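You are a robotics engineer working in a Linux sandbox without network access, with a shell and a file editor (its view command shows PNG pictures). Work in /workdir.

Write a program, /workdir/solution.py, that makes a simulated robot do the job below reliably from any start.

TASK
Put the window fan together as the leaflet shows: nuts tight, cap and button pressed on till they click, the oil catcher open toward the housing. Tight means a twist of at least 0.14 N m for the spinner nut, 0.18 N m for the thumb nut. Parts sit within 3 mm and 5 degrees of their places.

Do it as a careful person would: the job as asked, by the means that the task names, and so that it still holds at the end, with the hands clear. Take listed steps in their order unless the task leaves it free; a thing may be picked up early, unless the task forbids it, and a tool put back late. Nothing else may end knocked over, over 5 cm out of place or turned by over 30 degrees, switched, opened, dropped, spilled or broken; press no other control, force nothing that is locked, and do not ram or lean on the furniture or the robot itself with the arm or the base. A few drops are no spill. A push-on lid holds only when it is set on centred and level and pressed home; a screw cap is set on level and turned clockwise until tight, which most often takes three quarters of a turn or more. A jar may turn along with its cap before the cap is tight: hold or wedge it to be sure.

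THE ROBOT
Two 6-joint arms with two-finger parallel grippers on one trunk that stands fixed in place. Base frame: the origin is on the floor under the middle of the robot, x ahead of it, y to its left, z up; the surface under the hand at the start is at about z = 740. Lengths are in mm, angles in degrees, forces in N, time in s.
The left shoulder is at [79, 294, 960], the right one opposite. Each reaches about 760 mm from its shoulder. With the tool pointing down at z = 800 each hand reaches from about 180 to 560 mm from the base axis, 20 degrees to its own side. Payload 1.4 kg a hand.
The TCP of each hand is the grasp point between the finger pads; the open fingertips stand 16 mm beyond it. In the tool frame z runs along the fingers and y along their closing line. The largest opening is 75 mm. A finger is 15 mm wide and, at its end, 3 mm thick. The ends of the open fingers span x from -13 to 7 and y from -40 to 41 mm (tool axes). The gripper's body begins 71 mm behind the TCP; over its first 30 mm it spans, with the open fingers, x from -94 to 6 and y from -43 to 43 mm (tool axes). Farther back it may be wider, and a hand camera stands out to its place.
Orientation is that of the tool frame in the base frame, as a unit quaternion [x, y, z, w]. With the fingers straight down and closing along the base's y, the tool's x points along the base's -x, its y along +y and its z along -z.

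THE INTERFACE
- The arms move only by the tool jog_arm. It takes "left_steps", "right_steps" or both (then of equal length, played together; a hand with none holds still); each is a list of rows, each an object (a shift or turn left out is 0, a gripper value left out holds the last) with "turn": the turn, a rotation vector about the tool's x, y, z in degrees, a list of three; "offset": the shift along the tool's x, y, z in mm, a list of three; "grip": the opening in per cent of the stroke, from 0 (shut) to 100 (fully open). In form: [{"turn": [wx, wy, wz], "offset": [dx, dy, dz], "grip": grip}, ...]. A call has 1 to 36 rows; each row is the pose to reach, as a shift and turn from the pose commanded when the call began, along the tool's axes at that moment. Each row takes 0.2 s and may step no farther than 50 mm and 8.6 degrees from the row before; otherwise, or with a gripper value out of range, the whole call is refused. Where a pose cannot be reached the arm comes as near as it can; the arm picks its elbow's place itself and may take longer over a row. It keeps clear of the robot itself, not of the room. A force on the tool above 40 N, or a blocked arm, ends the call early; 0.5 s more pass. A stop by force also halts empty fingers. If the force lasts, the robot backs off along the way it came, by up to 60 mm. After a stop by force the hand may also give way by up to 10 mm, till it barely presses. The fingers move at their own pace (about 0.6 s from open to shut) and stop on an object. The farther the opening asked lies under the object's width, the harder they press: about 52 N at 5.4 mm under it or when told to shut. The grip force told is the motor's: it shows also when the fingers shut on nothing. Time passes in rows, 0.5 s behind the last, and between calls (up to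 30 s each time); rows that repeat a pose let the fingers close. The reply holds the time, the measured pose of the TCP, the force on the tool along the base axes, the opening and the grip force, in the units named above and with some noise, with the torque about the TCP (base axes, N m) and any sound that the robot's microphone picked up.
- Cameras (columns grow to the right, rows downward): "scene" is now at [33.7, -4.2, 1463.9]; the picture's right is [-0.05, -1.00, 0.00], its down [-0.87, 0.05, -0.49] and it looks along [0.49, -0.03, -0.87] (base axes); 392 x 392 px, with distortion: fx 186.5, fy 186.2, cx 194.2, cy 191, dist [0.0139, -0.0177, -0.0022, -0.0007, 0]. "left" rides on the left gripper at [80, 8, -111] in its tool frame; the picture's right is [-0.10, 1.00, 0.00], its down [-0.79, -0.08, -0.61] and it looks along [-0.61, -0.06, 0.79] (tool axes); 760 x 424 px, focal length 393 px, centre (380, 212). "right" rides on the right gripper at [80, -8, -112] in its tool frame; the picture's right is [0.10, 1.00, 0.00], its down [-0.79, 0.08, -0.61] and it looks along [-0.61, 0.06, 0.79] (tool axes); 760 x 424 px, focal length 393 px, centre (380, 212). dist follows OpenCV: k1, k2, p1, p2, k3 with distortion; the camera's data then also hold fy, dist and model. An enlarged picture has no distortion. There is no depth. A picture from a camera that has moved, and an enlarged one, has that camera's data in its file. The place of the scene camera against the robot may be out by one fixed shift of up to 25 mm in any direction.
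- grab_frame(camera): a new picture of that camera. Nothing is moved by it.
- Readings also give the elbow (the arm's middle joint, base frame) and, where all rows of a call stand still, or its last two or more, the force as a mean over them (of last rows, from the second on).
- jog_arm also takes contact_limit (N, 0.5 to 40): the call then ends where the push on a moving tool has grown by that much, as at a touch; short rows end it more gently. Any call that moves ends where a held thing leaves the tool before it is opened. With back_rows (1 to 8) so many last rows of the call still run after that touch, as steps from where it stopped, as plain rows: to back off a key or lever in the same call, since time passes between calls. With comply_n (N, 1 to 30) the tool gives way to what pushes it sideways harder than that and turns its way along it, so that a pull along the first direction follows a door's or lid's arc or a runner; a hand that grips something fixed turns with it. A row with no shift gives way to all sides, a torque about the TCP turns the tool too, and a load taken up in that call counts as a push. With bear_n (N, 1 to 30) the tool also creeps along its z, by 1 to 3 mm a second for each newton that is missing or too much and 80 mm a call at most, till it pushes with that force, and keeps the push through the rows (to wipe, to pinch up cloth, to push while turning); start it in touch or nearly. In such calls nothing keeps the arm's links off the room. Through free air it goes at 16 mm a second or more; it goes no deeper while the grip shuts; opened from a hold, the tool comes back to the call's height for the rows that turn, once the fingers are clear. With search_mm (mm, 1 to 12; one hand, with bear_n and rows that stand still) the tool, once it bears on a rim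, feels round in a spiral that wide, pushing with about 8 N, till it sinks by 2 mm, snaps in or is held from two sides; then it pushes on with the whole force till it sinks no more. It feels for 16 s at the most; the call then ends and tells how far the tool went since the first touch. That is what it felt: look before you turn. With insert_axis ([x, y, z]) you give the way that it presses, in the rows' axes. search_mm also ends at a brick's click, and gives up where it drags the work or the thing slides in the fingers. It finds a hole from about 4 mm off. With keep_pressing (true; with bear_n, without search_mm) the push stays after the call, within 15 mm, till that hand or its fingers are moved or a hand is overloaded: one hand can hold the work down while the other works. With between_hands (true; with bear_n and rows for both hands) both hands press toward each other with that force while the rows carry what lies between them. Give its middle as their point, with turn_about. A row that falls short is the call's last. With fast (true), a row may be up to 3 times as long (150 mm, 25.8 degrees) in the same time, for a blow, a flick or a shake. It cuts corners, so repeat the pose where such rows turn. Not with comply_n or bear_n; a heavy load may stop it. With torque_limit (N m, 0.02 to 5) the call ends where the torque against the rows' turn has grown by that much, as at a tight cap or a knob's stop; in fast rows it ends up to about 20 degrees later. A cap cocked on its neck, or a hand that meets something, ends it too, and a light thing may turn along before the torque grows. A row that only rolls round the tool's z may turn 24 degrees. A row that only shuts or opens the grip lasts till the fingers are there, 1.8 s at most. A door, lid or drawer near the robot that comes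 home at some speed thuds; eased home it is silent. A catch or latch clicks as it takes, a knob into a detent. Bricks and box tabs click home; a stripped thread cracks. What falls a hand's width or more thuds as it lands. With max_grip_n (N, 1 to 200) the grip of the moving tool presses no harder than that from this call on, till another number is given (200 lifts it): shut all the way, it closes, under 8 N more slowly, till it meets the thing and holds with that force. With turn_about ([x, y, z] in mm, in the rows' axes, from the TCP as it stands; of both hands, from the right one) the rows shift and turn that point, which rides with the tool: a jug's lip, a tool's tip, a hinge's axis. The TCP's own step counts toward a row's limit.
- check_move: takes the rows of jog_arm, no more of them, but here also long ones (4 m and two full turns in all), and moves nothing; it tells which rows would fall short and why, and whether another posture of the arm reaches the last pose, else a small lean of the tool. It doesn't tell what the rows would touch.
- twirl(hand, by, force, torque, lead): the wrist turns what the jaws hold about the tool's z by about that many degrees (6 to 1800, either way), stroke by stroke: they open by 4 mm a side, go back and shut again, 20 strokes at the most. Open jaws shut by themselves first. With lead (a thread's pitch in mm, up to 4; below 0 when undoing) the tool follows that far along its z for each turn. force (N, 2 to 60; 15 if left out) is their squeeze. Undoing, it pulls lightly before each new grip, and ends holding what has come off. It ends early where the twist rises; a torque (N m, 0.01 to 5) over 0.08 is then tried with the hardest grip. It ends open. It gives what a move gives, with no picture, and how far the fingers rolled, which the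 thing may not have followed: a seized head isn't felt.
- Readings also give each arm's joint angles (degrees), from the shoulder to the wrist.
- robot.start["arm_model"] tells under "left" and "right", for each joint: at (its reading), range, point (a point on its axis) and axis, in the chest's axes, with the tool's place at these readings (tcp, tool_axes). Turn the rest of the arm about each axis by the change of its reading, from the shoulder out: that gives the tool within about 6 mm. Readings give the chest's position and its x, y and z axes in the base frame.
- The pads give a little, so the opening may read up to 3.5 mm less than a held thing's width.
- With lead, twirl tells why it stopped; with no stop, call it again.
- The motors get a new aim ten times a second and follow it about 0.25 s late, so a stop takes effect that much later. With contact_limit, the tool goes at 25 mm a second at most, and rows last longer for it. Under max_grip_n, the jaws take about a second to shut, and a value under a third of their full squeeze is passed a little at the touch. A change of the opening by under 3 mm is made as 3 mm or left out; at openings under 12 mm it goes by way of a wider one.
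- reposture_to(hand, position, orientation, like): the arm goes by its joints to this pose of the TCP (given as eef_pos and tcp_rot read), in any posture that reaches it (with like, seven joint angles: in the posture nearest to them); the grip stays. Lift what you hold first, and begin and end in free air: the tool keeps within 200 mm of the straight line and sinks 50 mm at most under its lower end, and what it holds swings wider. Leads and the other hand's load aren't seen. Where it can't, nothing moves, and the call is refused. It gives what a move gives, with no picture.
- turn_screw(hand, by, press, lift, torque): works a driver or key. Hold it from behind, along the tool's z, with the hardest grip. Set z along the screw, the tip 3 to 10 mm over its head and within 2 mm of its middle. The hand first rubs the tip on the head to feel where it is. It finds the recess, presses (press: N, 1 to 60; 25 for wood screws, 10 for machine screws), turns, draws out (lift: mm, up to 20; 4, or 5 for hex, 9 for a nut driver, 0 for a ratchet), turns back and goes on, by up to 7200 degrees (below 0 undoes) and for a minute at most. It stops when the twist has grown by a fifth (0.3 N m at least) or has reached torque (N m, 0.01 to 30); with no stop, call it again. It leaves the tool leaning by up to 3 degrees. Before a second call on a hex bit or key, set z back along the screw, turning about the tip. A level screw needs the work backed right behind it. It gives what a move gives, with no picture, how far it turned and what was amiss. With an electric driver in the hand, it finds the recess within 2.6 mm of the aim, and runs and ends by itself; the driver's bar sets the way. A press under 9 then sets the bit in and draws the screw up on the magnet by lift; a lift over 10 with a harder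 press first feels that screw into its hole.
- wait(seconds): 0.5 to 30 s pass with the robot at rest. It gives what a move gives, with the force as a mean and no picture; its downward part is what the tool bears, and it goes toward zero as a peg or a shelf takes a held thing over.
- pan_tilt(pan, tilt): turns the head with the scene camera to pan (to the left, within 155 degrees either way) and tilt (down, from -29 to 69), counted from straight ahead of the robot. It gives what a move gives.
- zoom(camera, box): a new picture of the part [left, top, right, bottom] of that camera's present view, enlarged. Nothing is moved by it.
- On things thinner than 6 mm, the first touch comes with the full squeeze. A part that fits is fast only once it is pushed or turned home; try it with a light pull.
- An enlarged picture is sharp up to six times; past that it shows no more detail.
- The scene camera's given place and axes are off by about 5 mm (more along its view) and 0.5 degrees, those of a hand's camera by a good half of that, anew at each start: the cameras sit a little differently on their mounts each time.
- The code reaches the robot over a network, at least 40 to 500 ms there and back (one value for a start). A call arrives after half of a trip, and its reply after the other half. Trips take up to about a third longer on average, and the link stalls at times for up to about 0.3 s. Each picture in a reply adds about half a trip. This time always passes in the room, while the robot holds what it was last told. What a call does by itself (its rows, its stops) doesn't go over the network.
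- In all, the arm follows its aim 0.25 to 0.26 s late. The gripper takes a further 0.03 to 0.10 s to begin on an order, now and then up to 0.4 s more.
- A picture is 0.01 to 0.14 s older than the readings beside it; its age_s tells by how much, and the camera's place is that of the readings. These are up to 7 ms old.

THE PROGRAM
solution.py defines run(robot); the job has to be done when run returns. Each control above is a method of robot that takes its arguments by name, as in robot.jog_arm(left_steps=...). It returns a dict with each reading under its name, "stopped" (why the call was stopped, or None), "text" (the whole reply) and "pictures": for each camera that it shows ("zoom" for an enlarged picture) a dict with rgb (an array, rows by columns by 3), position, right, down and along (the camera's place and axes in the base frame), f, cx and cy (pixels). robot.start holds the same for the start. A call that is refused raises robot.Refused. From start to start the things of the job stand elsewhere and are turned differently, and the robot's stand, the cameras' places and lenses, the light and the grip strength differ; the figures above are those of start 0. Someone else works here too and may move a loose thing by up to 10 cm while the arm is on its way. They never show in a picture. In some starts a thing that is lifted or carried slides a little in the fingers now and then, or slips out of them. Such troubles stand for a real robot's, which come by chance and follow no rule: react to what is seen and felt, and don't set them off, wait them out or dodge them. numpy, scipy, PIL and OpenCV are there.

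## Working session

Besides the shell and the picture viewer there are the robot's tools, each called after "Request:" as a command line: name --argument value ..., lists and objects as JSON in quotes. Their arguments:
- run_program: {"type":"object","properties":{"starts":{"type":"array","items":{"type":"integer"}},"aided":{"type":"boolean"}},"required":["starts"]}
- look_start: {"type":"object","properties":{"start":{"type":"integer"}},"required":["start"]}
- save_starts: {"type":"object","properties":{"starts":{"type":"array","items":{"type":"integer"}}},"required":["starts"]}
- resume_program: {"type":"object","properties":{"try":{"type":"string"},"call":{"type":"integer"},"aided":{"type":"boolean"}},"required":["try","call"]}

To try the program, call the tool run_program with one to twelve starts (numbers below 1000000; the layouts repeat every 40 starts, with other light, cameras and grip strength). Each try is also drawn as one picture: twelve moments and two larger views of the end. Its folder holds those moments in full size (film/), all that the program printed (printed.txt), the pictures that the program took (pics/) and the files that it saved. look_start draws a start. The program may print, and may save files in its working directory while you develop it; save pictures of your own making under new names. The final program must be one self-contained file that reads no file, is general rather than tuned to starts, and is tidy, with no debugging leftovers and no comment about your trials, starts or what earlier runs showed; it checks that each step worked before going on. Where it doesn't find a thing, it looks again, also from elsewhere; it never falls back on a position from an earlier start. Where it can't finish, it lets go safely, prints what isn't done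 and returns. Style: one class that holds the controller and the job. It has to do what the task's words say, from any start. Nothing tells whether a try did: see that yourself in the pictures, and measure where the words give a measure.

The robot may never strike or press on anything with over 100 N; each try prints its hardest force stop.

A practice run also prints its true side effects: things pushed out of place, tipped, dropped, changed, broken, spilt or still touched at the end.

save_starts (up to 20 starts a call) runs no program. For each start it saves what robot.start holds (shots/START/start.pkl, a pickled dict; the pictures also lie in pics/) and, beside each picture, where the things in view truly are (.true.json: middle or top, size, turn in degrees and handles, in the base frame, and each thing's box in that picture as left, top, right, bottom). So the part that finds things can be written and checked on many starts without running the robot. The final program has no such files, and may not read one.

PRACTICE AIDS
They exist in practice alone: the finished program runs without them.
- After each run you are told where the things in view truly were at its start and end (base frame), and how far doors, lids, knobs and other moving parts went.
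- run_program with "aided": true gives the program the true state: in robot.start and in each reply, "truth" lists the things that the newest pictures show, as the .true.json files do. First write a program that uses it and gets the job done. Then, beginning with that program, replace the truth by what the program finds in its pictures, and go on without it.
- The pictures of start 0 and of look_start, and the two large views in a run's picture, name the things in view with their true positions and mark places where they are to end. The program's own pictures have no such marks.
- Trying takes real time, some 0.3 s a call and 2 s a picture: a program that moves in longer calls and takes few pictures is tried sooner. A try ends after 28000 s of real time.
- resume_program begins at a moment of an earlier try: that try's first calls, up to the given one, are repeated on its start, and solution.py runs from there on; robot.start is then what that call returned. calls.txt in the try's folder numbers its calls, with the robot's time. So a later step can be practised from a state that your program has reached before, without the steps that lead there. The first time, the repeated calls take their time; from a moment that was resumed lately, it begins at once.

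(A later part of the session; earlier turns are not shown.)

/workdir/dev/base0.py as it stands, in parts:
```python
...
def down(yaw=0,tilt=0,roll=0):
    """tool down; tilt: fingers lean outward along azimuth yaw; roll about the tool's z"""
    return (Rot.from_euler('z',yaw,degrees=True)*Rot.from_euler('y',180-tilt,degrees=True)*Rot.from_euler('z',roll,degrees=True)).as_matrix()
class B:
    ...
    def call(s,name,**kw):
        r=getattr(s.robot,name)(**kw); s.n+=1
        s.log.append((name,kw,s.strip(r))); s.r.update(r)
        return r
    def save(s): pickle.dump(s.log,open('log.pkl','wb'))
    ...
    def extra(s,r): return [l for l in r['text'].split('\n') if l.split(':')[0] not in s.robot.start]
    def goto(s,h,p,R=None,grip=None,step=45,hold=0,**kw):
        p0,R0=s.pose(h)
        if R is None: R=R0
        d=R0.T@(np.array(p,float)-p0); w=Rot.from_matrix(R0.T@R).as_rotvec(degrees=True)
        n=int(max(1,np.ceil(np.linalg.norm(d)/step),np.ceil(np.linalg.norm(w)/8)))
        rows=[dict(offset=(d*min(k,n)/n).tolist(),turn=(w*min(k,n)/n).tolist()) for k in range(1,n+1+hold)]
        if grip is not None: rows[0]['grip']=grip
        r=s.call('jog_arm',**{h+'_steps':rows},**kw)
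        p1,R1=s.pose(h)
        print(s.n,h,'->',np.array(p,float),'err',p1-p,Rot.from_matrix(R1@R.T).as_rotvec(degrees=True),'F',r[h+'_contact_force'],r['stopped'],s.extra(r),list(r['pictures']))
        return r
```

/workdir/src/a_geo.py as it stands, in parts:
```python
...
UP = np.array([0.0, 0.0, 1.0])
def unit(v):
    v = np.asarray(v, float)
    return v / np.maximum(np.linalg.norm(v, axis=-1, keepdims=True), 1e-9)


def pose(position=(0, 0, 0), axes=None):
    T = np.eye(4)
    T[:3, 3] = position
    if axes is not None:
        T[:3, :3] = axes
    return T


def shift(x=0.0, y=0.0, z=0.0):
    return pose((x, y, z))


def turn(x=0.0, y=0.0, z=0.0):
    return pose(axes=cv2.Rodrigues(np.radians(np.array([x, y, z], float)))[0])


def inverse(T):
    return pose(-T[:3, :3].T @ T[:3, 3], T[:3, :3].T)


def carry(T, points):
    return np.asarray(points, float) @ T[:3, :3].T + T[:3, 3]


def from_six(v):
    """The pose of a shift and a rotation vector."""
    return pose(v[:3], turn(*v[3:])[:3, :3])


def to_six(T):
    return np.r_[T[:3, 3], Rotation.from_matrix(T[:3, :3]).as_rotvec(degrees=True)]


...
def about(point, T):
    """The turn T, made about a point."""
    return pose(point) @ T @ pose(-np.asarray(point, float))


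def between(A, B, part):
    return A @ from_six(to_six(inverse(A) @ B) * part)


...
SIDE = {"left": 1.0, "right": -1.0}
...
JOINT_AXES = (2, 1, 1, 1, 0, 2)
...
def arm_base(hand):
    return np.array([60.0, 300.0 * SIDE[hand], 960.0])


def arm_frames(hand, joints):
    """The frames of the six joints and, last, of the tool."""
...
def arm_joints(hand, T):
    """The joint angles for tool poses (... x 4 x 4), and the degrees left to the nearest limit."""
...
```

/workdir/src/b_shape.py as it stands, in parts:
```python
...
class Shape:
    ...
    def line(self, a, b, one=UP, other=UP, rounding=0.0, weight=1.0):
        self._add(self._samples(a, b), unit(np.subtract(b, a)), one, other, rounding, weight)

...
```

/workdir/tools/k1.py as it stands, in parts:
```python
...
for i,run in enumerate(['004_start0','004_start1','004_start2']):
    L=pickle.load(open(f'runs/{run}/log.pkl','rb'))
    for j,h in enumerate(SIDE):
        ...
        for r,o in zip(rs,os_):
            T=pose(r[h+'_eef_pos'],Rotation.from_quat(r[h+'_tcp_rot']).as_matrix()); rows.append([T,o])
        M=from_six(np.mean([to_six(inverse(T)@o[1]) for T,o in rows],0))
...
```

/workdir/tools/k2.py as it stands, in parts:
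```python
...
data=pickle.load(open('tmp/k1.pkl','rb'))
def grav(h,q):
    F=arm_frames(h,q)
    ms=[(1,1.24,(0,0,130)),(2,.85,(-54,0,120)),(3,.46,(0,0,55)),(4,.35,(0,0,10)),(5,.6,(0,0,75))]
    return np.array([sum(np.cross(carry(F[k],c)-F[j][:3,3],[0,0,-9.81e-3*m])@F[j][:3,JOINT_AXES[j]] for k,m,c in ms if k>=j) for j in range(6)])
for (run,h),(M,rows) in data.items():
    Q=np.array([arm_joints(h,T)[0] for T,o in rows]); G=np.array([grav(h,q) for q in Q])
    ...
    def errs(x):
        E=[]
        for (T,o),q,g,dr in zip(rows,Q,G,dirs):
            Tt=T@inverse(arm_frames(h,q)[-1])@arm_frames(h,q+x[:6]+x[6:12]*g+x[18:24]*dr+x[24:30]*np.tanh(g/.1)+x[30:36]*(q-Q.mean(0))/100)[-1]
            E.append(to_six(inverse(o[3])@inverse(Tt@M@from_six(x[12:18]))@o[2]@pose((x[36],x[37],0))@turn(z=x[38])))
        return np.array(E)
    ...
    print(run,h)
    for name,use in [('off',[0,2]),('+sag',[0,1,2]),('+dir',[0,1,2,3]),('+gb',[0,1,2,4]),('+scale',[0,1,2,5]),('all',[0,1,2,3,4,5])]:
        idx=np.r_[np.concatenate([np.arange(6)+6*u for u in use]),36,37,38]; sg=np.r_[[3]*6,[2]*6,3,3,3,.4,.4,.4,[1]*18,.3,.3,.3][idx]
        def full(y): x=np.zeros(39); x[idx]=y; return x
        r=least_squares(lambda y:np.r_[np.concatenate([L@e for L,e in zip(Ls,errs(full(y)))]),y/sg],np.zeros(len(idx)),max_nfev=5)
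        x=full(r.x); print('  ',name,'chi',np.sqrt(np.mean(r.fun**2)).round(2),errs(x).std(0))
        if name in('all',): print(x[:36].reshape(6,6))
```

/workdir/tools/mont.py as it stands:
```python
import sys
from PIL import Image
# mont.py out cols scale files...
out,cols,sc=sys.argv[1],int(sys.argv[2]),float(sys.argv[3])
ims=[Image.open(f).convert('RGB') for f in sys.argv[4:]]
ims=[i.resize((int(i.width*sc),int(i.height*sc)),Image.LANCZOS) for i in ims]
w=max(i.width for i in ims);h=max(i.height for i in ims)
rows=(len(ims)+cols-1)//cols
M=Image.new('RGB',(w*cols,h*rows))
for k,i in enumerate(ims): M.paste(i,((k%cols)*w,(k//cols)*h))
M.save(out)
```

```bash
cd /workdir; export OMP_NUM_THREADS=1; python3 - <<'E'
s=open('tools/k2.py').read()
s=s.replace("@o[2]@pose((x[36],x[37],0))@turn(z=x[38])","@about(arm_base(h),from_six(x[36:42]))@o[2]@pose((x[42],x[43],0))@turn(z=x[44])")
s=s.replace("36,37,38]; sg=np.r_[[3]*6,[2]*6,3,3,3,.4,.4,.4,[1]*18,.3,.3,.3]","42,43,44]; sg=np.r_[[3]*6,[2]*6,5,5,5,.4,.4,.4,[1]*18,10,10,10,.5,.5,.01,.3,.3,.3]").replace("np.zeros(39)","np.zeros(45)")
s=s.replace("[('off',[0,2]),('+sag',[0,1,2]),('+dir',[0,1,2,3]),('+gb',[0,1,2,4]),('+scale',[0,1,2,5]),('all',[0,1,2,3,4,5])]","[('off+dir+base',[0,2,3,6]),('+sag',[0,1,2,3,6]),('+gb',[0,1,2,3,4,6]),('+scale',[0,1,2,3,4,5,6])]")
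s=s.replace("if name in('all',): print(x[:36].reshape(6,6))","if name in('+sag',): print(x[:42].reshape(7,6)[use])")
open('tools/k2.py','w').write(s)
E
time python3 tools/k2.py
```

```text
004_start0 left
   off+dir+base chi 0.89 [0.45 0.43 0.49 0.15 0.15 0.11]
   +sag chi 0.74 [0.36 0.36 0.37 0.08 0.09 0.07]
[[-0.09  0.55  0.52  0.91 -0.94 -1.88]
 [ 0.    0.05 -0.    0.27  0.98 -0.  ]
 [-2.4  -2.55 -3.6   0.32 -0.23 -0.18]
 [-0.16 -0.04 -0.   -0.02 -0.06 -0.02]
 [-4.66  1.91  6.08 -0.05  1.2   0.  ]]
   +gb chi 0.69 [0.34 0.35 0.35 0.07 0.07 0.07]
   +scale chi 0.66 [0.35 0.33 0.32 0.07 0.07 0.07]
004_start0 right
   off+dir+base chi 0.95 [0.53 0.48 0.46 0.11 0.17 0.09]
   +sag chi 0.87 [0.49 0.43 0.34 0.09 0.11 0.07]
[[ 0.38 -0.09  0.48 -1.47  1.22 -1.92]
 [ 0.    0.04  0.05  0.21  0.49  0.  ]
 [ 0.05  0.81 -1.09  0.03  0.17  0.09]
 [-0.14 -0.04 -0.01 -0.02 -0.07 -0.05]
 [ 2.38 -1.26  5.3  -0.02  0.73 -0.  ]]
   +gb chi 0.81 [0.47 0.42 0.33 0.08 0.09 0.07]
   +scale chi 0.79 [0.45 0.38 0.31 0.09 0.09 0.07]
004_start1 left
   off+dir+base chi 2.27 [0.89 1.22 1.27 0.24 0.12 0.12]
   +sag chi 2.01 [0.74 1.   1.16 0.15 0.09 0.08]
[[ 1.1   1.06  1.64  2.38  1.14 -1.15]
 [ 0.    0.03 -0.38  1.07  1.14 -0.  ]
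 [-1.4   0.97 -1.61  0.05 -0.25 -0.05]
 [-0.16 -0.03  0.02 -0.   -0.01 -0.1 ]
 [-6.02  3.58  7.91 -0.28  1.42 -0.  ]]
   +gb chi 1.96 [0.7  1.01 1.13 0.15 0.09 0.07]
   +scale chi 1.88 [0.67 0.99 1.11 0.16 0.11 0.16]
004_start1 right
   off+dir+base chi 1.1 [0.54 0.4  0.42 0.1  0.16 0.06]
   +sag chi 1.0 [0.54 0.33 0.3  0.08 0.11 0.06]
[[ 0.29 -0.01  0.03 -0.01  0.88 -3.27]
 [-0.    0.04 -0.01  0.3   0.35 -0.  ]
 [ 0.74  2.3   4.18 -0.02 -0.3  -0.32]
 [-0.13 -0.03 -0.01 -0.   -0.09 -0.04]
 [ 0.35 -3.07  6.16  0.13  0.44 -0.  ]]
   +gb chi 0.86 [0.44 0.29 0.27 0.1  0.11 0.06]
   +scale chi 0.83 [0.44 0.3  0.26 0.09 0.1  0.06]
004_start2 left
   off+dir+base chi 1.54 [0.55 0.63 0.69 0.16 0.17 0.15]
   +sag chi 1.21 [0.58 0.56 0.61 0.19 0.16 0.09]
[[ 0.85  2.33 -0.82  3.78  0.32 -1.87]
 [ 0.    0.   -0.06  0.87  1.71  0.  ]
 [-1.52 -1.16  3.99 -0.14 -0.24 -0.05]
 [-0.18 -0.04  0.02 -0.   -0.06 -0.03]
 [-7.56  2.45  4.59  0.04  1.42 -0.  ]]
   +gb chi 1.18 [0.59 0.55 0.6  0.18 0.15 0.09]
   +scale chi 1.04 [0.65 0.57 0.59 0.18 0.16 0.13]
004_start2 right
   off+dir+base chi 4.66 [2.3  1.57 2.03 0.26 0.49 0.23]
   +sag chi 3.71 [1.69 1.41 1.82 0.48 0.4  0.19]
[[ 1.85 -3.52  0.23 -6.14  1.55 -1.62]
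 [-0.    0.19  0.4  -0.13  2.26 -0.  ]
 [ 0.23 -3.02 -3.43 -0.11  0.53 -0.92]
 [-0.1  -0.06 -0.04 -0.04 -0.11 -0.13]
 [ 6.24  3.54  2.09  0.57  0.32 -0.  ]]
   +gb chi 3.58 [1.66 1.35 1.81 0.5  0.41 0.21]
   +scale chi 3.14 [1.43 1.78 1.47 0.55 0.35 0.37]
real	0m49.957s
user	0m49.737s
sys	0m0.103s
```

```bash
cd /workdir; export OMP_NUM_THREADS=1; python3 - <<'E'
s=open('tools/k2.py').read()
s=s.replace("[('off+dir+base',[0,2,3,6]),('+sag',[0,1,2,3,6]),('+gb',[0,1,2,3,4,6]),('+scale',[0,1,2,3,4,5,6])]","[('+sag',[0,1,2,3,6])]").replace("max_nfev=5","max_nfev=15,loss='cauchy',f_scale=1.5")
s+="        print(np.array([np.linalg.norm(L@e) for L,e in zip(Ls,errs(x))]).round(0).astype(int))\n"
open('tools/k3.py','w').write(s)
E
time python3 tools/k3.py
```

```text
004_start0 left
   +sag chi 1.02 [0.49 0.49 0.46 0.09 0.1  0.07]
[[-0.01  1.1   0.28  0.48 -0.95 -2.04]
 [-0.    0.03  0.04  0.54  1.35  0.  ]
 [-1.43 -3.79 -1.4   0.34 -0.42  0.05]
 [-0.16 -0.05  0.01  0.03 -0.06 -0.06]
 [-1.44  0.98  1.74  0.01  1.22  0.  ]]
[4 2 3 2 4 2 4 4 3 2 2 2 2 1 3 1 2 2 1 3 4 4 3 2 2 1 2 3 3 5 4 1 2 2 1 1]
004_start0 right
   +sag chi 1.43 [0.61 0.71 0.48 0.21 0.15 0.09]
[[ 0.57 -0.38 -0.08 -1.26  1.2  -0.88]
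 [ 0.    0.03  0.17 -0.03  0.39  0.  ]
 [-0.01 -0.22 -0.34 -0.02  0.48 -0.61]
 [-0.12 -0.02  0.01 -0.03 -0.08 -0.04]
 [ 0.28  0.09  0.19  0.32  0.11  0.  ]]
[2 3 6 3 2 4 2 6 2 5 3 2 5 6 3 5 3 1 3 3 5 5 4 3 2 4 3 4 2 3 3 3 3 4 5 3]
004_start1 left
   +sag chi 2.79 [0.99 1.42 1.41 0.19 0.12 0.09]
[[ 1.08  1.87 -0.33  2.01  1.13 -1.29]
 [-0.   -0.01  0.05  0.31  0.72 -0.  ]
 [-1.   -0.37  0.57  0.03 -0.33  0.19]
 [-0.16 -0.03 -0.03 -0.03 -0.07 -0.04]
 [-2.06  1.39  0.66 -0.29  1.24 -0.04]]
[ 6  3  1  5  5  2  1  1  2  2  3  3  5  2  1  2  1  4  3  4  2  4  2  2  1  4  1  1 40  2  3  2  2  1  1  2]
004_start1 right
   +sag chi 2.46 [1.06 0.96 0.65 0.26 0.31 0.22]
[[ 0.69  0.63 -0.03 -0.41  0.82 -1.48]
 [ 0.    0.01 -0.04  0.08 -0.33  0.  ]
 [-0.12  0.16  0.52 -0.5   0.28 -1.31]
 [-0.24 -0.04  0.02 -0.01 -0.1  -0.14]
 [-0.23 -0.15  0.15  0.8  -0.22  0.  ]]
[11  3  5  5  4  4  4  4 16  4  3  3  7  4  9  4  4  9  8  2 11  8  3  2  8 12  6  6  2  4  4  5  4  3  3  5]
004_start2 left
   +sag chi 1.84 [0.62 0.62 0.46 0.2  0.15 0.12]
[[ 0.41  1.44 -2.2   4.3   0.37 -1.92]
 [ 0.    0.01  0.2   0.54  1.39  0.  ]
 [-1.46 -1.8   4.28 -0.25 -0.25 -0.14]
 [-0.19 -0.04  0.   -0.01 -0.08 -0.04]
 [-6.62  2.62  6.08 -0.34  0.95  0.  ]]
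[7 3 1 2 4 2 1 2 7 5 2 3 3 1 4 8 6 2 3 3 1 5 4 3 3 4 2 2 4 8 4 3 3 0 2 2]
004_start2 right
   +sag chi 11.59 [4.33 4.04 3.02 0.52 0.41 0.2 ]
[[ 1.64 -1.21 -0.22 -2.29  1.64 -0.63]
 [-0.    0.08 -0.2  -0.56  0.98 -0.  ]
 [ 0.26 -0.53 -0.72  0.25  0.57 -0.58]
 [-0.09  0.2   0.14 -0.22 -0.31  0.02]
 [ 0.85  0.31  0.51  0.37  0.14 -0.  ]]
[17 74 26  8  8 34 12 34 22 13 23 10 16 21 26 12 14 14 25 34 20 71 28 17 36 35 34 64 27 21 39 34 23 12 11 23]
real	0m28.364s
user	0m28.286s
sys	0m0.044s
```

```bash
cd /workdir; export OMP_NUM_THREADS=1; cat > tools/k4.py <<'E'
src=open('tools/k2.py').read(); exec(src[:src.index('for (run,h)')])
for (run,h),(M,rows) in data.items():
    Q=np.array([arm_joints(h,T)[0] for T,o in rows]); G=np.array([grav(h,q) for q in Q])
    dirs=np.array([np.tanh((Q[i]-arm_joints(h,between(rows[i-1][0],rows[i][0],.9))[0])/.3) for i in range(len(Q))]); dirs[0]=0
    C=[T@inverse(arm_frames(h,q)[-1]) for (T,o),q in zip(rows,Q)]
    def errs(x):
        E=[]; B=about(arm_base(h),from_six(x[36:42])); Mx=M@from_six(x[12:18])
        for (T,o),q,g,dr in zip(rows,Q,G,dirs):
            Tt=B@arm_frames(h,q+x[:6]+x[6:12]*g+x[18:24]*dr+x[24:30]*np.tanh(g/.1)+x[30:36]*(q-Q.mean(0))/100)[-1]
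            E.append(to_six(inverse(o[3])@inverse(Tt@Mx)@o[2]))
        return np.array(E)
    Ls=np.array([np.linalg.cholesky(o[4]/8).T for T,o in rows]); print(run,h)
    for name,use in [('nobaserot',[0,1,2,3,6]),('+sag',[0,1,2,3,6]),('+gb',[0,1,2,3,4,6]),('+sc',[0,1,2,3,4,5,6])]:
        idx=np.concatenate([np.arange(6)+6*u for u in use]); sg=np.r_[[3]*6,[2]*6,5,5,5,.4,.4,.4,[1]*18,10,10,10,[.01 if name=='nobaserot' else 1]*3][idx]; x=np.zeros(42)
        for it in range(5):
            f=np.einsum('nij,nj->ni',Ls,errs(x))
            if it<3: J=np.stack([(np.einsum('nij,nj->ni',Ls,errs(x+np.eye(42)[k]*1e-3))-f)/1e-3 for k in idx],-1)
            nr=np.linalg.norm(f,axis=1); w=1/(1+(nr/(1.5*np.median(nr)))**4)
            x[idx]-=np.linalg.solve(np.einsum('n,nik,nil->kl',w,J,J)+np.diag(sg**-2.),np.einsum('n,nik,ni->k',w,J,f)+x[idx]/sg**2)
        print('  ',name,'med',np.median(nr).round(2),'max',np.sort(nr)[-3:],np.median(np.abs(errs(x)),0)*1.48)
        if name=='+gb': print(x.reshape(7,6)[use])
E
time python3 tools/k4.py
```

```text
004_start0 left
   nobaserot med 2.48 max [4.26 4.98 9.49] [0.5  0.59 0.5  0.44 0.48 0.24]
   +sag med 0.98 max [4.19 4.21 5.71] [0.34 0.28 0.3  0.06 0.07 0.07]
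   +gb med 0.82 max [4.09 4.25 5.45] [0.25 0.27 0.28 0.05 0.05 0.05]
[[-0.07  0.24  0.35  0.94 -0.92 -1.85]
 [ 0.    0.06  0.02  0.33  0.23  0.  ]
 [-2.12 -2.91 -3.25  0.31 -0.26 -0.21]
 [-0.18 -0.07 -0.02 -0.02 -0.06 -0.05]
 [ 0.    0.03  0.04  0.03  0.17  0.  ]
 [ 4.97 -2.13 -6.06  0.12 -1.1  -0.01]]
   +sc med 0.79 max [4.03 4.23 5.89] [0.25 0.24 0.28 0.07 0.04 0.07]
004_start0 right
   nobaserot med 2.14 max [5.42 5.48 5.62] [0.55 0.5  0.36 0.23 0.39 0.11]
   +sag med 1.54 max [5.   5.28 6.47] [0.42 0.33 0.29 0.09 0.11 0.08]
   +gb med 1.28 max [5.07 5.88 6.56] [0.42 0.37 0.28 0.09 0.09 0.09]
[[ 0.27 -0.5   0.67 -1.39  1.19 -1.97]
 [ 0.    0.06  0.05  0.32  0.37  0.  ]
 [-0.1   0.26 -0.68  0.04  0.18  0.09]
 [-0.16 -0.04 -0.01 -0.01 -0.05 -0.05]
 [ 0.   -0.06  0.07 -0.13  0.12  0.  ]
 [-1.83  2.29 -5.33 -0.   -0.75  0.03]]
   +sc med 1.29 max [4.95 5.89 6.55] [0.44 0.37 0.27 0.09 0.09 0.08]
004_start1 left
   nobaserot med 3.28 max [ 6.97  8.13 38.58] [0.73 0.47 0.57 0.55 0.73 0.37]
   +sag med 1.05 max [ 4.57  5.93 37.53] [0.51 0.38 0.33 0.08 0.08 0.1 ]
   +gb med 1.12 max [ 4.6   6.72 37.55] [0.39 0.29 0.27 0.08 0.07 0.1 ]
[[ 0.55  0.46 -0.08  2.18  1.15 -1.11]
 [ 0.    0.05  0.05  0.19  0.19  0.  ]
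 [-2.21  2.03 -2.46  0.09 -0.08 -0.05]
 [-0.18 -0.05 -0.01 -0.01 -0.05 -0.08]
 [ 0.    0.05 -0.01  0.46  0.13  0.  ]
 [10.73 -0.05 -9.16  0.23 -1.29  0.06]]
   +sc med 1.12 max [ 4.45  6.78 37.36] [0.43 0.29 0.28 0.09 0.07 0.09]
004_start1 right
   nobaserot med 1.93 max [5.63 5.8  8.3 ] [0.47 0.37 0.25 0.15 0.32 0.08]
   +sag med 1.42 max [5.04 6.03 7.81] [0.32 0.24 0.24 0.1  0.11 0.07]
   +gb med 1.36 max [4.08 5.31 6.92] [0.43 0.27 0.25 0.1  0.11 0.04]
[[ 0.28  0.06  0.09  0.28  0.87 -3.23]
 [ 0.    0.04 -0.03  0.33 -0.57  0.  ]
 [ 0.67  2.14  3.67 -0.08 -0.29 -0.31]
 [-0.18 -0.03 -0.01 -0.01 -0.11 -0.05]
 [ 0.    0.01  0.01 -0.3   0.17  0.  ]
 [-0.14  3.1  -6.42 -0.15 -0.48  0.03]]
   +sc med 1.27 max [4.25 5.71 6.84] [0.41 0.26 0.21 0.07 0.1  0.05]
004_start2 left
   nobaserot med 3.29 max [ 7.1   7.73 10.09] [0.51 0.72 0.44 0.38 0.5  0.21]
   +sag med 2.32 max [6.66 8.41 9.21] [0.39 0.47 0.58 0.13 0.11 0.08]
   +gb med 1.8 max [ 7.64  8.39 10.25] [0.43 0.39 0.49 0.1  0.08 0.1 ]
[[ 0.28  0.54 -0.56  3.4   0.43 -1.83]
 [ 0.    0.04  0.04  0.46  0.15  0.  ]
 [-2.43  0.49  2.24 -0.12 -0.12 -0.09]
 [-0.19 -0.04  0.01 -0.01 -0.08 -0.08]
 [ 0.    0.06 -0.06  0.62  0.18  0.  ]
 [13.98  0.98 -8.36  0.33 -0.85  0.03]]
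   +sc med 1.92 max [6.45 6.87 7.68] [0.41 0.39 0.45 0.1  0.09 0.1 ]
004_start2 right
   nobaserot med 4.09 max [ 8.48  9.58 54.67] [1.02 0.68 0.78 0.54 0.71 0.21]
   +sag med 2.14 max [ 9.   11.6  55.59] [0.7  0.6  0.49 0.12 0.13 0.08]
   +gb med 2.15 max [ 9.22 11.22 55.72] [0.74 0.59 0.51 0.12 0.12 0.09]
[[  0.17   0.75  -0.64  -6.27   1.44  -2.65]
 [  0.     0.05   0.21   0.31   1.46   0.  ]
 [  1.59  -2.34  -1.58   0.1   -0.    -0.09]
 [ -0.2   -0.01  -0.04  -0.04  -0.13  -0.07]
 [  0.     0.08  -0.07  -0.66   0.03   0.  ]
 [-29.99   3.66   0.32  -0.21  -1.53   0.02]]
   +sc med 1.94 max [ 7.77 11.08 56.49] [0.68 0.46 0.45 0.17 0.11 0.1 ]
real	0m16.147s
user	0m16.029s
sys	0m0.080s
```

```bash
cd /workdir; export OMP_NUM_THREADS=1; cat > tools/k5.py <<'E'
src=open('tools/k2.py').read(); exec(src[:src.index('for (run,h)')])
def jac(h,q):
    F=arm_frames(h,q); p=F[-1][:3,3]
    return np.array([np.r_[np.cross(F[j][:3,JOINT_AXES[j]],p-F[j][:3,3])/1000,F[j][:3,JOINT_AXES[j]]] for j in range(6)]).T
for run in ['004_start0','004_start1','004_start2']:
  L=pickle.load(open(f'runs/{run}/log.pkl','rb'))
  for h in SIDE:
    rd=lambda r:pose(r[h+'_eef_pos'],Rotation.from_quat(r[h+'_tcp_rot']).as_matrix())
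    def run_(x0):
        C=rd(L[0][2])@from_six(x0); out=[]
        for n,kw,r in L[1:]:
            if n=='jog_arm' and h+'_steps' in kw:
                row=kw[h+'_steps'][-1]; C0=C; C=C@from_six(np.r_[row['offset'],row['turn']]); qc=arm_joints(h,C)[0]; q=arm_joints(h,rd(r))[0]
                dr=qc-arm_joints(h,between(C0,C,.9))[0]
                out.append([qc-q,dr,jac(h,q).T@np.r_[r[h+'_contact_force'],r[h+'_wrist_torque']],grav(h,q)])
        return np.array(out).transpose(1,0,2)
    E,DR,TAU,G=run_(np.zeros(6))
    print(run,h)
    if run.endswith('0') and h=='left': print(np.c_[E,TAU][:12])
    rows=[]
    for j in range(6):
        ok=np.abs(DR[:,j])>.5; A=np.c_[np.sign(DR[ok,j]),np.ones(ok.sum())]; c=np.linalg.lstsq(A,E[ok,j],rcond=None)[0]
        k=np.polyfit(np.radians(E[:,j]),TAU[:,j],1)
        rows.append([*c,np.std(E[ok,j]-A@c),k[0],k[1],np.std(TAU[:,j]-np.polyval(k,np.radians(E[:,j])))])
    for n,r in zip(['dead','mean','sd','K','t0','sd'],np.array(rows).T): print('   ',n,r,end='\n' if n=='sd' else '')
E
python3 tools/k5.py
```

```text
004_start0 left
[[ 0.44  0.87 -1.21  1.17  0.33  0.42 -0.15  0.05  0.18  0.11  0.12 -0.07]
 [-0.1   0.78 -0.46 -0.38 -0.17  0.55  0.23  0.13  0.76  0.68 -0.08 -0.03]
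 [ 0.15  0.98 -0.83  0.88  0.48  0.37 -0.21  0.34  0.74  0.67  0.02 -0.12]
 [ 0.2  -0.72  0.27  0.51  0.48 -0.48 -0.01 -0.03 -0.34 -0.28  0.    0.03]
 [ 0.16  1.65 -2.11  1.44 -0.29 -0.08 -0.49  0.4   0.91  0.68  0.05  0.06]
 [ 0.37 -0.68  0.17 -0.45 -0.25  0.55 -0.38  0.1  -0.47 -0.42  0.17 -0.01]
 [-0.05  1.4  -1.22  0.43  0.68  0.39 -0.36  0.36  0.63  0.39  0.1  -0.06]
 [-0.47 -0.83  0.24  0.23 -0.48 -0.47  0.17  0.09 -0.36 -0.35 -0.09 -0.01]
 [ 0.13 -0.74 -0.6   0.43 -0.39  0.5  -0.28 -0.01 -0.04 -0.05  0.18 -0.07]
 [ 0.16  1.37 -1.34  0.9   0.49  0.31 -0.36 -0.02  0.43  0.42  0.13 -0.06]
 [-0.29 -1.58  1.26 -0.97  0.47 -0.73  0.58 -0.31 -0.79 -0.84 -0.15 -0.1 ]
 [ 0.16 -0.78  0.51 -0.45  0.39  0.2  -0.01  0.07 -0.4  -0.31 -0.02  0.04]]
    dead [0.23 0.94 0.71 0.61 0.43 0.4 ]    mean [ 0.02  0.03 -0.21  0.07  0.06  0.03]    sd [0.16 0.3  0.43 0.28 0.14 0.21]
    K [-16.2    7.86 -35.88  22.08   0.21  -3.23]    t0 [-0.03  0.09  0.    0.06  0.01  0.  ]    sd [0.22 0.21 0.37 0.43 0.09 0.06]
004_start0 right
    dead [0.2  0.83 0.72 0.7  0.44 0.55]    mean [ 0.05 -0.16 -0.01 -0.02 -0.01 -0.04]    sd [0.17 0.37 0.48 0.35 0.16 0.17]
    K [-21.97   8.65 -32.48  18.03   1.83  -2.15]    t0 [-0.01  0.07  0.06  0.11  0.03 -0.01]    sd [0.22 0.28 0.39 0.37 0.11 0.07]
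004_start1 left
    dead [0.27 0.77 0.4  0.66 0.44 0.44]    mean [ 0.03 -0.07  0.02 -0.05 -0.01 -0.01]    sd [0.15 0.43 0.68 0.46 0.17 0.18]
    K [-15.94   7.95 -14.98  11.92   2.35   0.13]    t0 [-0.03  0.04  0.03  0.07  0.   -0.01]    sd [0.27 0.25 0.55 0.48 0.09 0.07]
004_start1 right
    dead [0.21 0.74 0.67 0.69 0.63 0.46]    mean [ 0.03 -0.11  0.17 -0.12  0.04  0.05]    sd [0.18 0.31 0.61 0.47 0.15 0.2 ]
    K [-17.35   9.14 -21.52   3.99   0.3   -1.24]    t0 [ 0.    0.12  0.14  0.07 -0.01  0.02]    sd [0.17 0.27 0.53 0.48 0.08 0.07]
004_start2 left
    dead [0.22 0.78 0.52 0.68 0.42 0.48]    mean [ 0.08  0.04 -0.07  0.01  0.01  0.04]    sd [0.16 0.26 0.4  0.31 0.15 0.19]
    K [-29.53  10.07 -41.19  22.58   2.19  -1.58]    t0 [ 0.06  0.06 -0.02  0.05  0.01  0.  ]    sd [0.26 0.34 0.48 0.41 0.12 0.07]
004_start2 right
    dead [0.23 0.64 0.45 0.44 0.48 0.47]    mean [ 0.03 -0.04 -0.13  0.08 -0.01  0.02]    sd [0.13 0.52 0.63 0.39 0.15 0.18]
    K [-22.1    6.83 -19.98  -4.23   1.93  -2.58]    t0 [-0.03  0.08  0.    0.02  0.02 -0.01]    sd [0.3  0.35 0.59 0.49 0.12 0.06]
```

```bash
cd /workdir; cat > dev/base1.py <<'E'
class C(B):
    def __init__(s,robot):
        B.__init__(s,robot); s.cmd={h:s.rd(h) for h in SIDE}; s.f=open('dbg.txt','w')
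    def p(s,*a): print(*a,file=s.f); s.f.flush()
    def rd(s,h): return pose(*s.pose(h))
    def play(s,h,poses,grip=None,**kw):
        rows=[]
        for T in poses:
            x=to_six(inverse(s.cmd[h])@T); rows.append(dict(offset=x[:3].tolist(),turn=x[3:].tolist()))
        if grip is not None: rows[0]['grip']=grip
        r=s.call('jog_arm',**{h+'_steps':rows},**kw); s.cmd[h]=poses[-1]; s.log[-1][2]['cmd']=poses[-1]
        if r['stopped']: s.p('STOP',r['stopped'],s.extra(r))
        return r
    def go(s,h,T,step=30,hold=0,**kw):
        x=to_six(inverse(s.cmd[h])@T); n=int(max(1,np.ceil(np.linalg.norm(x[:3])/step),np.ceil(np.linalg.norm(x[3:])/8)))
        return s.play(h,[between(s.cmd[h],T,k/n) for k in range(1,n+1)]+[T]*hold,**kw)
    def q(s,h): return arm_joints(h,s.rd(h))[0]
    def st(s,h,tag=''):
        s.p(s.n,tag,s.rd(h)[:3,3],'dq',arm_joints(h,s.cmd[h])[0]-s.q(h),'F',s.r.get(h+'_mean force'),s.r[h+'_wrist_torque'],s.r[h+'_grip_width'],s.r[h+'_grasp_force'])
E
cat > dev/e3.py <<'E'
def run(robot):
    b=C(robot); rng=np.random.default_rng(0); h='right'
    b.go('left',pose([200,470,1000],down(40)))
    T0=pose([370,-60,860],down(30)); b.go(h,T0)
    dead=np.array([.22,.8,.65,.65,.45,.45]); FK=lambda q:arm_frames(h,q)[-1]
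    for mode in ['plain','dead','dither','dither2']:
        E=[]
        for i in range(8):
            T=T0@from_six(rng.normal(0,1,6)*[2,2,2,.5,.5,.5]); q=arm_joints(h,T)[0]; e=[]
            if mode=='plain': b.play(h,[T,T]); e.append(to_six(inverse(T)@b.rd(h)))
            if mode=='dead':
                for k in range(3):
                    d=q-b.q(h); lag=arm_joints(h,b.cmd[h])[0]-b.q(h)
                    want=np.where(np.abs(d)>.06,np.where(lag*d>0,np.sign(d)*np.maximum(np.abs(lag),dead*.8),np.sign(d)*dead*.8),lag)
                    b.play(h,[FK(q+want)]*2); e.append(to_six(inverse(T)@b.rd(h)))
                    if i<3: b.p('   d',d,'want',want,'left',q-b.q(h))
            if mode.startswith('dither'):
                amp=[1.6,-1.5,1.4,-1.3,1.2,-1.1,1,-.9,.8,-.7,.6,-.5,0] if mode=='dither' else np.repeat([1.5,-1.35,1.2,-1.05,.9,-.75,.6,0],2)
                b.play(h,[FK(q+a*dead) for a in amp]); e.append(to_six(inverse(T)@b.rd(h)))
            E.append(e)
        b.p(mode,'mean',np.mean(E,0),'rms',np.sqrt(np.mean(np.square(E),0)))
    a=b.rd(h); b.call('wait',seconds=5); b.p('creep',to_six(inverse(a)@b.rd(h)))
    b.go(h,pose([370,-60,775],down(30)),grip=0,hold=3); b.st(h)
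    for z in range(765,715,-5): b.go(h,pose([370,-60,z],down(30)),hold=3); b.st(h,z)
    b.go(h,pose([370,-60,900],down(30)),grip=100,hold=3); b.st(h)
    # gripper pictures
    for g in (100,75,50,35,20,0):
        b.go(h,b.cmd[h],grip=g,hold=3); b.st(h,g); b.call('grab_frame',camera=h)
    b.go(h,b.cmd[h],grip=100,hold=3)
    H=pose((567,-35,740))@turn(z=-84)@shift(y=21)
    G=pose(carry(H,[35,-130,26]),down(6,10)); b.p(arm_joints(h,G))
    b.go(h,shift(z=60)@G,hold=1); b.go(h,G,step=15,hold=2); b.call('grab_frame',camera=h); b.go(h,G,grip=0,hold=4); b.st(h,'grip')
    for d in (5,10,20,40,80,140,200): b.go(h,shift(x=-d)@G,step=8,hold=3); b.st(h,d)
    b.call('grab_frame',camera=h); b.p(b.r['truth'][0])
    for d in (5,10,20,30,0): b.go(h,shift(x=-195,z=d)@G,step=8,hold=3); b.st(h,d)
    b.go(h,b.cmd[h],grip=100,hold=3); b.go(h,shift(z=150)@b.cmd[h])
    b.save()
E
cat src/a_geo.py dev/base0.py dev/base1.py dev/e3.py > solution.py
```

```text
(no output)
```

Request:
run_program --starts '[0]' --aided true

```text
start 0: the program ran to its end; ended at 164 s after 95 calls; force stops 0; side effects: none; picture: runs/005_start0/film.png
truly, at the start (base frame, mm): window fan housing middle [567.0, -35.0, 799.0], turned -84.0 degrees; brass spacer middle [263.0, 256.0, 746.0], turned -143.0 degrees; grease ring middle [681.0, 306.0, 776.0], turned -109.0 degrees; fan wheel middle [477.0, 181.0, 765.0], turned -90.0 degrees; red washer middle [674.0, 135.0, 760.0], turned -90.0 degrees; fan guard middle [589.0, -365.0, 780.0], turned 95.0 degrees; oil catcher middle [353.0, 356.0, 753.0], turned -93.0 degrees; spinner nut middle [364.0, -190.0, 753.0], turned 22.0 degrees; thumb nut middle [390.0, -240.0, 752.0], turned -101.0 degrees; thumb nut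 middle [414.0, -296.0, 758.0], turned 109.0 degrees; guard cap middle [342.0, -347.0, 746.0], turned 89.0 degrees; speed button middle [493.0, -197.0, 760.0], turned 70.0 degrees; fan wheel board middle [564.0, 240.0, 751.0], turned -90.0 degrees; fan guard board middle [564.0, -330.0, 745.0], turned -90.0 degrees
truly, at the end (base frame, mm): window fan housing middle [438.0, -40.0, 799.0], turned -93.0 degrees; brass spacer middle [263.0, 256.0, 746.0], turned -143.0 degrees; grease ring middle [681.0, 306.0, 776.0], turned -109.0 degrees; fan wheel middle [477.0, 181.0, 765.0], turned -90.0 degrees; red washer middle [674.0, 135.0, 760.0], turned -90.0 degrees; fan guard middle [589.0, -365.0, 780.0], turned 95.0 degrees; oil catcher middle [353.0, 356.0, 753.0], turned -93.0 degrees; spinner nut middle [364.0, -190.0, 753.0], turned 22.0 degrees; thumb nut middle [390.0, -240.0, 752.0], turned -101.0 degrees; thumb nut middle [414.0, -296.0, 758.0], turned 109.0 degrees; guard cap middle [342.0, -347.0, 746.0], turned 89.0 degrees; speed button middle [493.0, -197.0, 760.0], turned 70.0 degrees; fan guard board middle [564.0, -330.0, 745.0], turned -90.0 degrees
```

```bash
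cd /workdir; d=$(ls -d runs/*|tail -1); cat $d/dbg.txt | tr -s ' '
```

```text
plain mean [[ 0.48 0.51 -1.13 -0.12 0.14 0.18]] rms [[1.36 0.76 2.17 0.3 0.48 0.43]]
 d [-0.02 -0.77 1.62 -1.25 -0.47 -0.5 ] want [-0.1 -0.64 0.52 -0.52 -0.36 -0.36] left [-0.03 -0.29 -0.44 0.36 -0.11 -0.05]
 d [-0.03 -0.29 -0.44 0.36 -0.11 -0.05] want [-0.13 -0.93 -0.52 0.52 -0.47 -0.41] left [-0.02 -0.33 0.29 -0.44 -0.06 -0.03]
 d [-0.02 -0.33 0.29 -0.44 -0.06 -0.03] want [-0.15 -1.26 0.52 -0.52 -0.53 -0.43] left [ 0.04 0.08 0.19 -0.08 0.04 0.02]
 d [ 0.15 0.99 -1.44 0.16 1.05 -0.52] want [ 0.18 0.64 -0.52 0.52 0.36 -0.41] left [-0.03 0.27 0.36 -0.43 0.12 -0.09]
 d [-0.03 0.27 0.36 -0.43 0.12 -0.09] want [ 0.15 0.91 0.52 -0.52 0.48 -0.5 ] left [-0.09 -0.23 -0.34 0.21 -0.03 -0.15]
 d [-0.09 -0.23 -0.34 0.21 -0.03 -0.15] want [-0.18 -0.64 -0.52 0.52 0.45 -0.66] left [-0.03 0.08 -0.29 0.03 -0.22 0.02]
 d [-0.69 0.45 -0.18 0.22 -0.9 -0.43] want [-0.2 0.64 -0.81 0.55 -0.36 -0.63] left [-0.18 0.19 0.2 -0.17 -0.05 -0.04]
 d [-0.18 0.19 0.2 -0.17 -0.05 -0.04] want [-0.38 0.83 0.52 -0.52 -0.41 -0.67] left [-0.07 0.27 -0.87 0.67 -0.12 0.07]
 d [-0.07 0.27 -0.87 0.67 -0.12 0.07] want [-0.45 1.1 -0.52 0.52 -0.53 0.36] left [ 0.16 -0.25 -0.27 0.06 0.09 -0.06]
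dead mean [[ 0.15 -0.07 0.53 -0. 0.13 -0.02]
 [ 0.76 -0.15 1.23 0.11 0.2 0.01]
 [ 0.57 -0.09 0.73 0.01 0.12 0.02]] rms [[0.85 0.78 2.98 0.11 0.36 0.13]
 [1.07 0.36 1.83 0.14 0.34 0.1 ]
 [0.94 0.64 1.6 0.2 0.25 0.18]]
dither mean [[ 0.17 -0.26 1.15 0.05 0.28 0.05]] rms [[0.94 0.46 1.49 0.1 0.33 0.14]]
dither2 mean [[ 1.14 -0.14 1.8 0.09 0.44 0.03]] rms [[1.75 0.67 2.15 0.11 0.53 0.06]]
creep [-0.22 -0.02 -0.1 0. 0. 0. ]
52 [369.6 -58.9 781.6] dq [-0.15 0.89 0.09 -0.72 0.02 -0.02] F [0.21, 0.41, 0.54] [0.0, 0.02, 0.02] 0.0 39.6
53 765 [369.9 -58.4 771.6] dq [-0.16 0.95 0. -0.55 0.08 -0. ] F [-0.16, 0.14, 0.68] [-0.02, 0.03, 0.0] 0.0 39.7
54 760 [370.3 -58.5 766.1] dq [-0.11 0.76 0.22 -0.68 0.13 0.16] F [-0.18, -0.1, 0.73] [-0.01, 0.04, 0.01] 0.0 40.3
55 755 [369.2 -59. 759.8] dq [-0.17 0.48 0.32 -0.91 0.04 -0.01] F [-0.67, -0.19, 0.68] [-0.02, 0.04, -0.02] 0.0 39.9
56 750 [370. -58.6 756.1] dq [-0.16 0.58 0.51 -1.09 0. -0. ] F [-0.8, -0.23, 1.82] [-0.07, -0.03, 0.01] 0.0 40.3
57 745 [369.9 -58.4 755.8] dq [-0.19 1.16 0.64 -1.8 0. -0.03] F [-1.41, -0.65, 4.62] [-0.01, 0.0, 0.03] 0.0 40.1
58 740 [369.9 -58.4 755.6] dq [-0.19 1.78 0.73 -2.51 0. -0.03] F [-1.53, -0.58, 6.29] [-0.03, -0.01, 0.02] 0.0 40.4
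59 735 [369.8 -58.2 755. ] dq [-0.22 2.34 0.81 -3.15 0. -0.06] F [-2.02, -0.78, 8.86] [-0.05, 0.03, 0.01] 0.0 40.2
60 730 [369.8 -58.2 754.7] dq [-0.22 2.97 0.86 -3.83 0. -0.06] F [-2.56, -1.51, 11.05] [0.0, 0.02, 0.03] 0.0 40.2
61 725 [369.9 -58.4 754.7] dq [-0.19 3.65 0.88 -4.53 0. -0.03] F [-3.31, -1.44, 13.38] [-0.04, 0.02, 0.01] 0.0 40.3
62 720 [369.9 -58.4 754.5] dq [-0.18 4.21 1.05 -5.37 0.04 -0.02] F [-3.95, -1.6, 14.89] [-0.07, -0.01, 0.01] 0.0 40.3
63 [372.2 -63. 891.5] dq [ 0.11 -1.18 -0.12 0.45 -0.9 0.48] F [0.09, -0.17, -1.09] [0.0, -0.02, -0.02] 74.8 0.1
64 100 [372.2 -62.9 891.7] dq [ 0.1 -1.19 -0.06 0.4 -0.9 0.47] F [0.21, -0.52, -0.86] [-0.02, -0.05, 0.0] 74.8 0.0
66 75 [371.9 -62.8 893.1] dq [ 0.08 -1.1 0.11 0.14 -0.89 0.34] F [-0.15, -0.4, -0.98] [-0.02, -0.01, 0.03] 56.8 0.2
68 50 [372.1 -62.5 893.7] dq [ 0.09 -1.28 0.53 -0.21 -0.85 0.21] F [-0.5, -0.48, -0.73] [-0.01, -0.03, 0.04] 37.7 0.0
70 35 [372.1 -62.3 893.9] dq [ 0.07 -1.3 0.62 -0.27 -0.85 0.19] F [-0.13, -0.26, -0.64] [-0.05, -0.06, 0.04] 26.7 0.1
72 20 [372.1 -62.1 894. ] dq [ 0.03 -1.21 0.51 -0.15 -0.89 0.16] F [-0.06, -0.19, -0.5] [-0.04, -0.04, -0.01] 14.7 0.1
74 0 [372.2 -62.1 894.2] dq [ 0.08 -1.18 0.51 -0.14 -0.79 0.2 ] F [-0.12, -0.32, -0.55] [0.04, -0.03, 0.0] 0.0 39.8
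(array([27.87, 53.18, 75.9 , 41.63, 3.71, 21.57]), np.float64(46.370894672326095))
80 grip [464.2 -81.4 792.3] dq [-0.08 3.05 0.75 -2.94 -0.62 -0.12] F [-3.32, -1.35, 11.46] [0.13, -0.23, 0.04] 5.5 52.7
81 5 [463.2 -80.3 792.3] dq [ 0.01 2.51 1.81 -3.09 -0.63 0.1 ] F [0.48, -0.43, 10.82] [0.11, 0.11, -0.01] 5.5 52.4
82 10 [462.6 -80. 792.5] dq [ 0.24 2.41 2.07 -2.47 -0.58 0.36] F [1.02, 0.06, 10.8] [0.11, 0.08, 0.0] 5.5 51.8
83 20 [461.9 -79.9 792.4] dq [ 0.78 2.46 1.98 -0.48 -0.49 0.98] F [2.72, -0.85, 10.12] [0.08, 0.14, 0.05] 5.5 52.3
84 40 [459.9 -79. 791.9] dq [ 1.3 2.15 2.33 2.89 -2.05 1.09] F [4.97, -1.18, 7.75] [0.08, 0.07, 0.06] 5.5 51.4
85 80 [452.4 -77.7 790.5] dq [ 2.27 1.37 2.51 9.56 -5.81 0.9 ] F [9.73, -2.19, 3.71] [0.08, -0.08, 0.04] 5.5 52.2
86 140 [405.9 -65.6 789.4] dq [ 2.23 0.69 2.89 12.76 -7.94 0.66] F [12.23, 0.07, 1.55] [-0.07, -0.27, -0.04] 5.5 51.9
87 200 [361.4 -60.4 789.7] dq [ 3.94 -0.58 5.15 12.39 -9.62 2.56] F [12.23, 0.07, 1.55] [-0.28, -0.28, 0.01] 5.8 52.3
{'name': 'window fan housing', 'centre': [481.0, -34.0, 800.0], 'size': [210.0, 252.0, 119.0], 'yaw': -95.0, 'tilt': 0, 'foot_top_z': [740.0, 859.0]}
89 5 [352.4 -59.7 789.8] dq [ 3. -0.66 4.43 11.28 -8.1 2.08] F [9.91, 0.69, 0.84] [-0.28, -0.29, -0.01] 5.5 51.5
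90 10 [344.6 -60.8 790.6] dq [ 2.93 -1.11 4.38 10.12 -6.74 2.11] F [9.48, 1.57, -0.06] [-0.21, -0.25, 0.01] 5.5 51.7
91 20 [333. -63.6 791.6] dq [ 2.71 -2.12 3.79 9.34 -5.35 1.83] F [8.46, 1.77, -2.72] [-0.13, -0.24, 0.01] 5.5 51.5
92 30 [319.6 -69.2 793.1] dq [ 2.58 -3.04 3.2 7.68 -4.02 1.52] F [6.71, 1.54, -5.52] [0.03, -0.23, 0.01] 5.5 51.9
93 0 [320.1 -68.3 791.7] dq [ 2.54 1.71 4.81 1.62 -4. 1.51] F [2.68, -2.22, 15.63] [0.0, -0.08, -0.08] 5.5 51.9
```

```bash
cd /workdir; cat > dev/e4.py <<'E'
def run(robot):
    b=C(robot); rng=np.random.default_rng(0); h='right'
    b.go('left',pose([200,470,1000],down(40)))
    T0=pose([400,-60,860],down(30)); b.go(h,T0,hold=3)
    FK=lambda q:arm_frames(h,q)[-1]; q0=arm_joints(h,T0)[0]
    tri=np.r_[np.arange(0,2.01,.2),np.arange(2,-2.01,-.2),np.arange(-2,0.41,.2),[.4]*6]
    b.p('tri',b.n,len(tri))
    for a in tri: b.play(h,[FK(q0+a*np.array([.5,1,-1,1,1,1]))]*2)
    # the left camera looks at the right gripper
    M=from_six([80.043, 7.837, -111.769, -28.408, -31.356, 91.723])
    for roll,g in ((0,100),(100,100),(-100,100),(0,0)):
        TR=pose([330,-20,930],down(40,20,roll)); b.go(h,TR,grip=g,hold=3); n=0
        tgt=carry(TR,[-5,0,-45])
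        p=robot.start['pictures']['scene']; d=tgt-p['position']; u=p['cx']+p['f']*(d@p['right'])/(d@p['along']); v=p['cy']+p['f']*(d@p['down'])/(d@p['along'])
        b.call('zoom',camera='scene',box=[u-50,v-50,u+50,v+50])
        for eye in ([330,190,930],[220,170,900],[430,170,1020]):
            z=unit(tgt-eye); best=None
            for r in range(0,360,10):
                x=unit(np.cross(z,UP)); T=pose(eye,np.c_[x,np.cross(z,x),z])@turn(z=r)@turn(x=-13)@inverse(M); q,sp=arm_joints('left',T)
                sc=min(sp,15)-abs(q[5])/20
                if T[2,3]>850 and (best is None or sc>best[0]): best=(sc,T,sp)
            if best[2]>0:
                T=best[1]
                try:
                    b.call('reposture_to',hand='left',position=T[:3,3].tolist(),orientation=Rot.from_matrix(T[:3,:3]).as_quat().tolist()); b.cmd['left']=T; b.go('left',T); b.call('grab_frame',camera='left')
                except robot.Refused as e: b.p(e)
        T=pose([200,400,1000],down(0)); b.call('reposture_to',hand='left',position=T[:3,3].tolist(),orientation=Rot.from_matrix(T[:3,:3]).as_quat().tolist())
    b.save()
E
cat src/a_geo.py dev/base0.py dev/base1.py dev/e4.py > solution.py
```

```text
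(no output)
```

Request:
run_program --starts '[0]' --aided true

```text
start 0: the program ran to its end; ended at 101 s after 99 calls; force stops 0; side effects: none; picture: runs/006_start0/film.png
truly, at the start (base frame, mm): window fan housing middle [567.0, -35.0, 799.0], turned -84.0 degrees; brass spacer middle [263.0, 256.0, 746.0], turned -143.0 degrees; grease ring middle [681.0, 306.0, 776.0], turned -109.0 degrees; fan wheel middle [477.0, 181.0, 765.0], turned -90.0 degrees; red washer middle [674.0, 135.0, 760.0], turned -90.0 degrees; fan guard middle [589.0, -365.0, 780.0], turned 95.0 degrees; oil catcher middle [353.0, 356.0, 753.0], turned -93.0 degrees; spinner nut middle [364.0, -190.0, 753.0], turned 22.0 degrees; thumb nut middle [390.0, -240.0, 752.0], turned -101.0 degrees; thumb nut middle [414.0, -296.0, 758.0], turned 109.0 degrees; guard cap middle [342.0, -347.0, 746.0], turned 89.0 degrees; speed button middle [493.0, -197.0, 760.0], turned 70.0 degrees; fan wheel board middle [564.0, 240.0, 751.0], turned -90.0 degrees; fan guard board middle [564.0, -330.0, 745.0], turned -90.0 degrees
truly, at the end (base frame, mm): window fan housing middle [567.0, -35.0, 799.0], turned -84.0 degrees; brass spacer middle [263.0, 256.0, 746.0], turned -143.0 degrees; grease ring middle [681.0, 306.0, 776.0], turned -109.0 degrees; fan wheel middle [477.0, 181.0, 765.0], turned -90.0 degrees; red washer middle [674.0, 135.0, 760.0], turned -90.0 degrees; fan guard middle [589.0, -365.0, 780.0], turned 95.0 degrees; oil catcher middle [353.0, 356.0, 753.0], turned -93.0 degrees; spinner nut middle [364.0, -190.0, 753.0], turned 22.0 degrees; thumb nut middle [390.0, -240.0, 752.0], turned -101.0 degrees; guard cap middle [342.0, -347.0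, 746.0], turned 89.0 degrees; fan wheel board middle [564.0, 240.0, 751.0], turned -90.0 degrees; fan guard board middle [564.0, -330.0, 745.0], turned -90.0 degrees
```

```bash
cd /workdir; d=$(ls -d runs/*|tail -1); cat $d/dbg.txt | tr -s ' '; cat > tools/k6.py <<'E'
exec(open('/workdir/dev/vis0.py').read())
L=pickle.load(open(sys.argv[1]+'/log.pkl','rb')); h='right'
R=[l[2] for l in L[2:54]]
qc=np.array([arm_joints(h,r['cmd'])[0] for r in R]); q=np.array([np.array(r[h+'_joint angles'])[[0,1,3,4,5,6]]-[0,0,0,0,90,0] for r in R])
q-=qc[0]; qc-=qc[0]; im=np.full((300,1800,3),255,np.uint8)
for j in range(6):
    f=lambda a,b:(int(j*300+150+a*60),int(150-b*60)); cv2.line(im,f(-2,-2),f(2,2),(200,200,200))
    for k in range(len(q)-1): cv2.line(im,f(qc[k,j],q[k,j]),f(qc[k+1,j],q[k+1,j]),(255-k*4,0,k*4),2)
Image.fromarray(im).save('tmp/b.png')
E
python3 tools/k6.py $d; ls $d/pics/*png | xargs -n1 basename | tr '\n' ' '; python3 tools/mont.py tmp/a.png 3 0.8 $(ls $d/pics/*_left.png | tail -n +2 | head -9) $(ls $d/pics/*zoom.png | head -3)
```

```text
tri 2 51
it found no way there; nothing moved
000_left.png 000_right.png 000_scene.png 066_zoom.png 070_left.png 073_left.png 078_zoom.png 081_left.png 084_left.png 088_left.png 091_zoom.png 095_left.png 098_left.png 102_left.png 105_zoom.png 109_left.png 112_left.png 116_left.png 
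```

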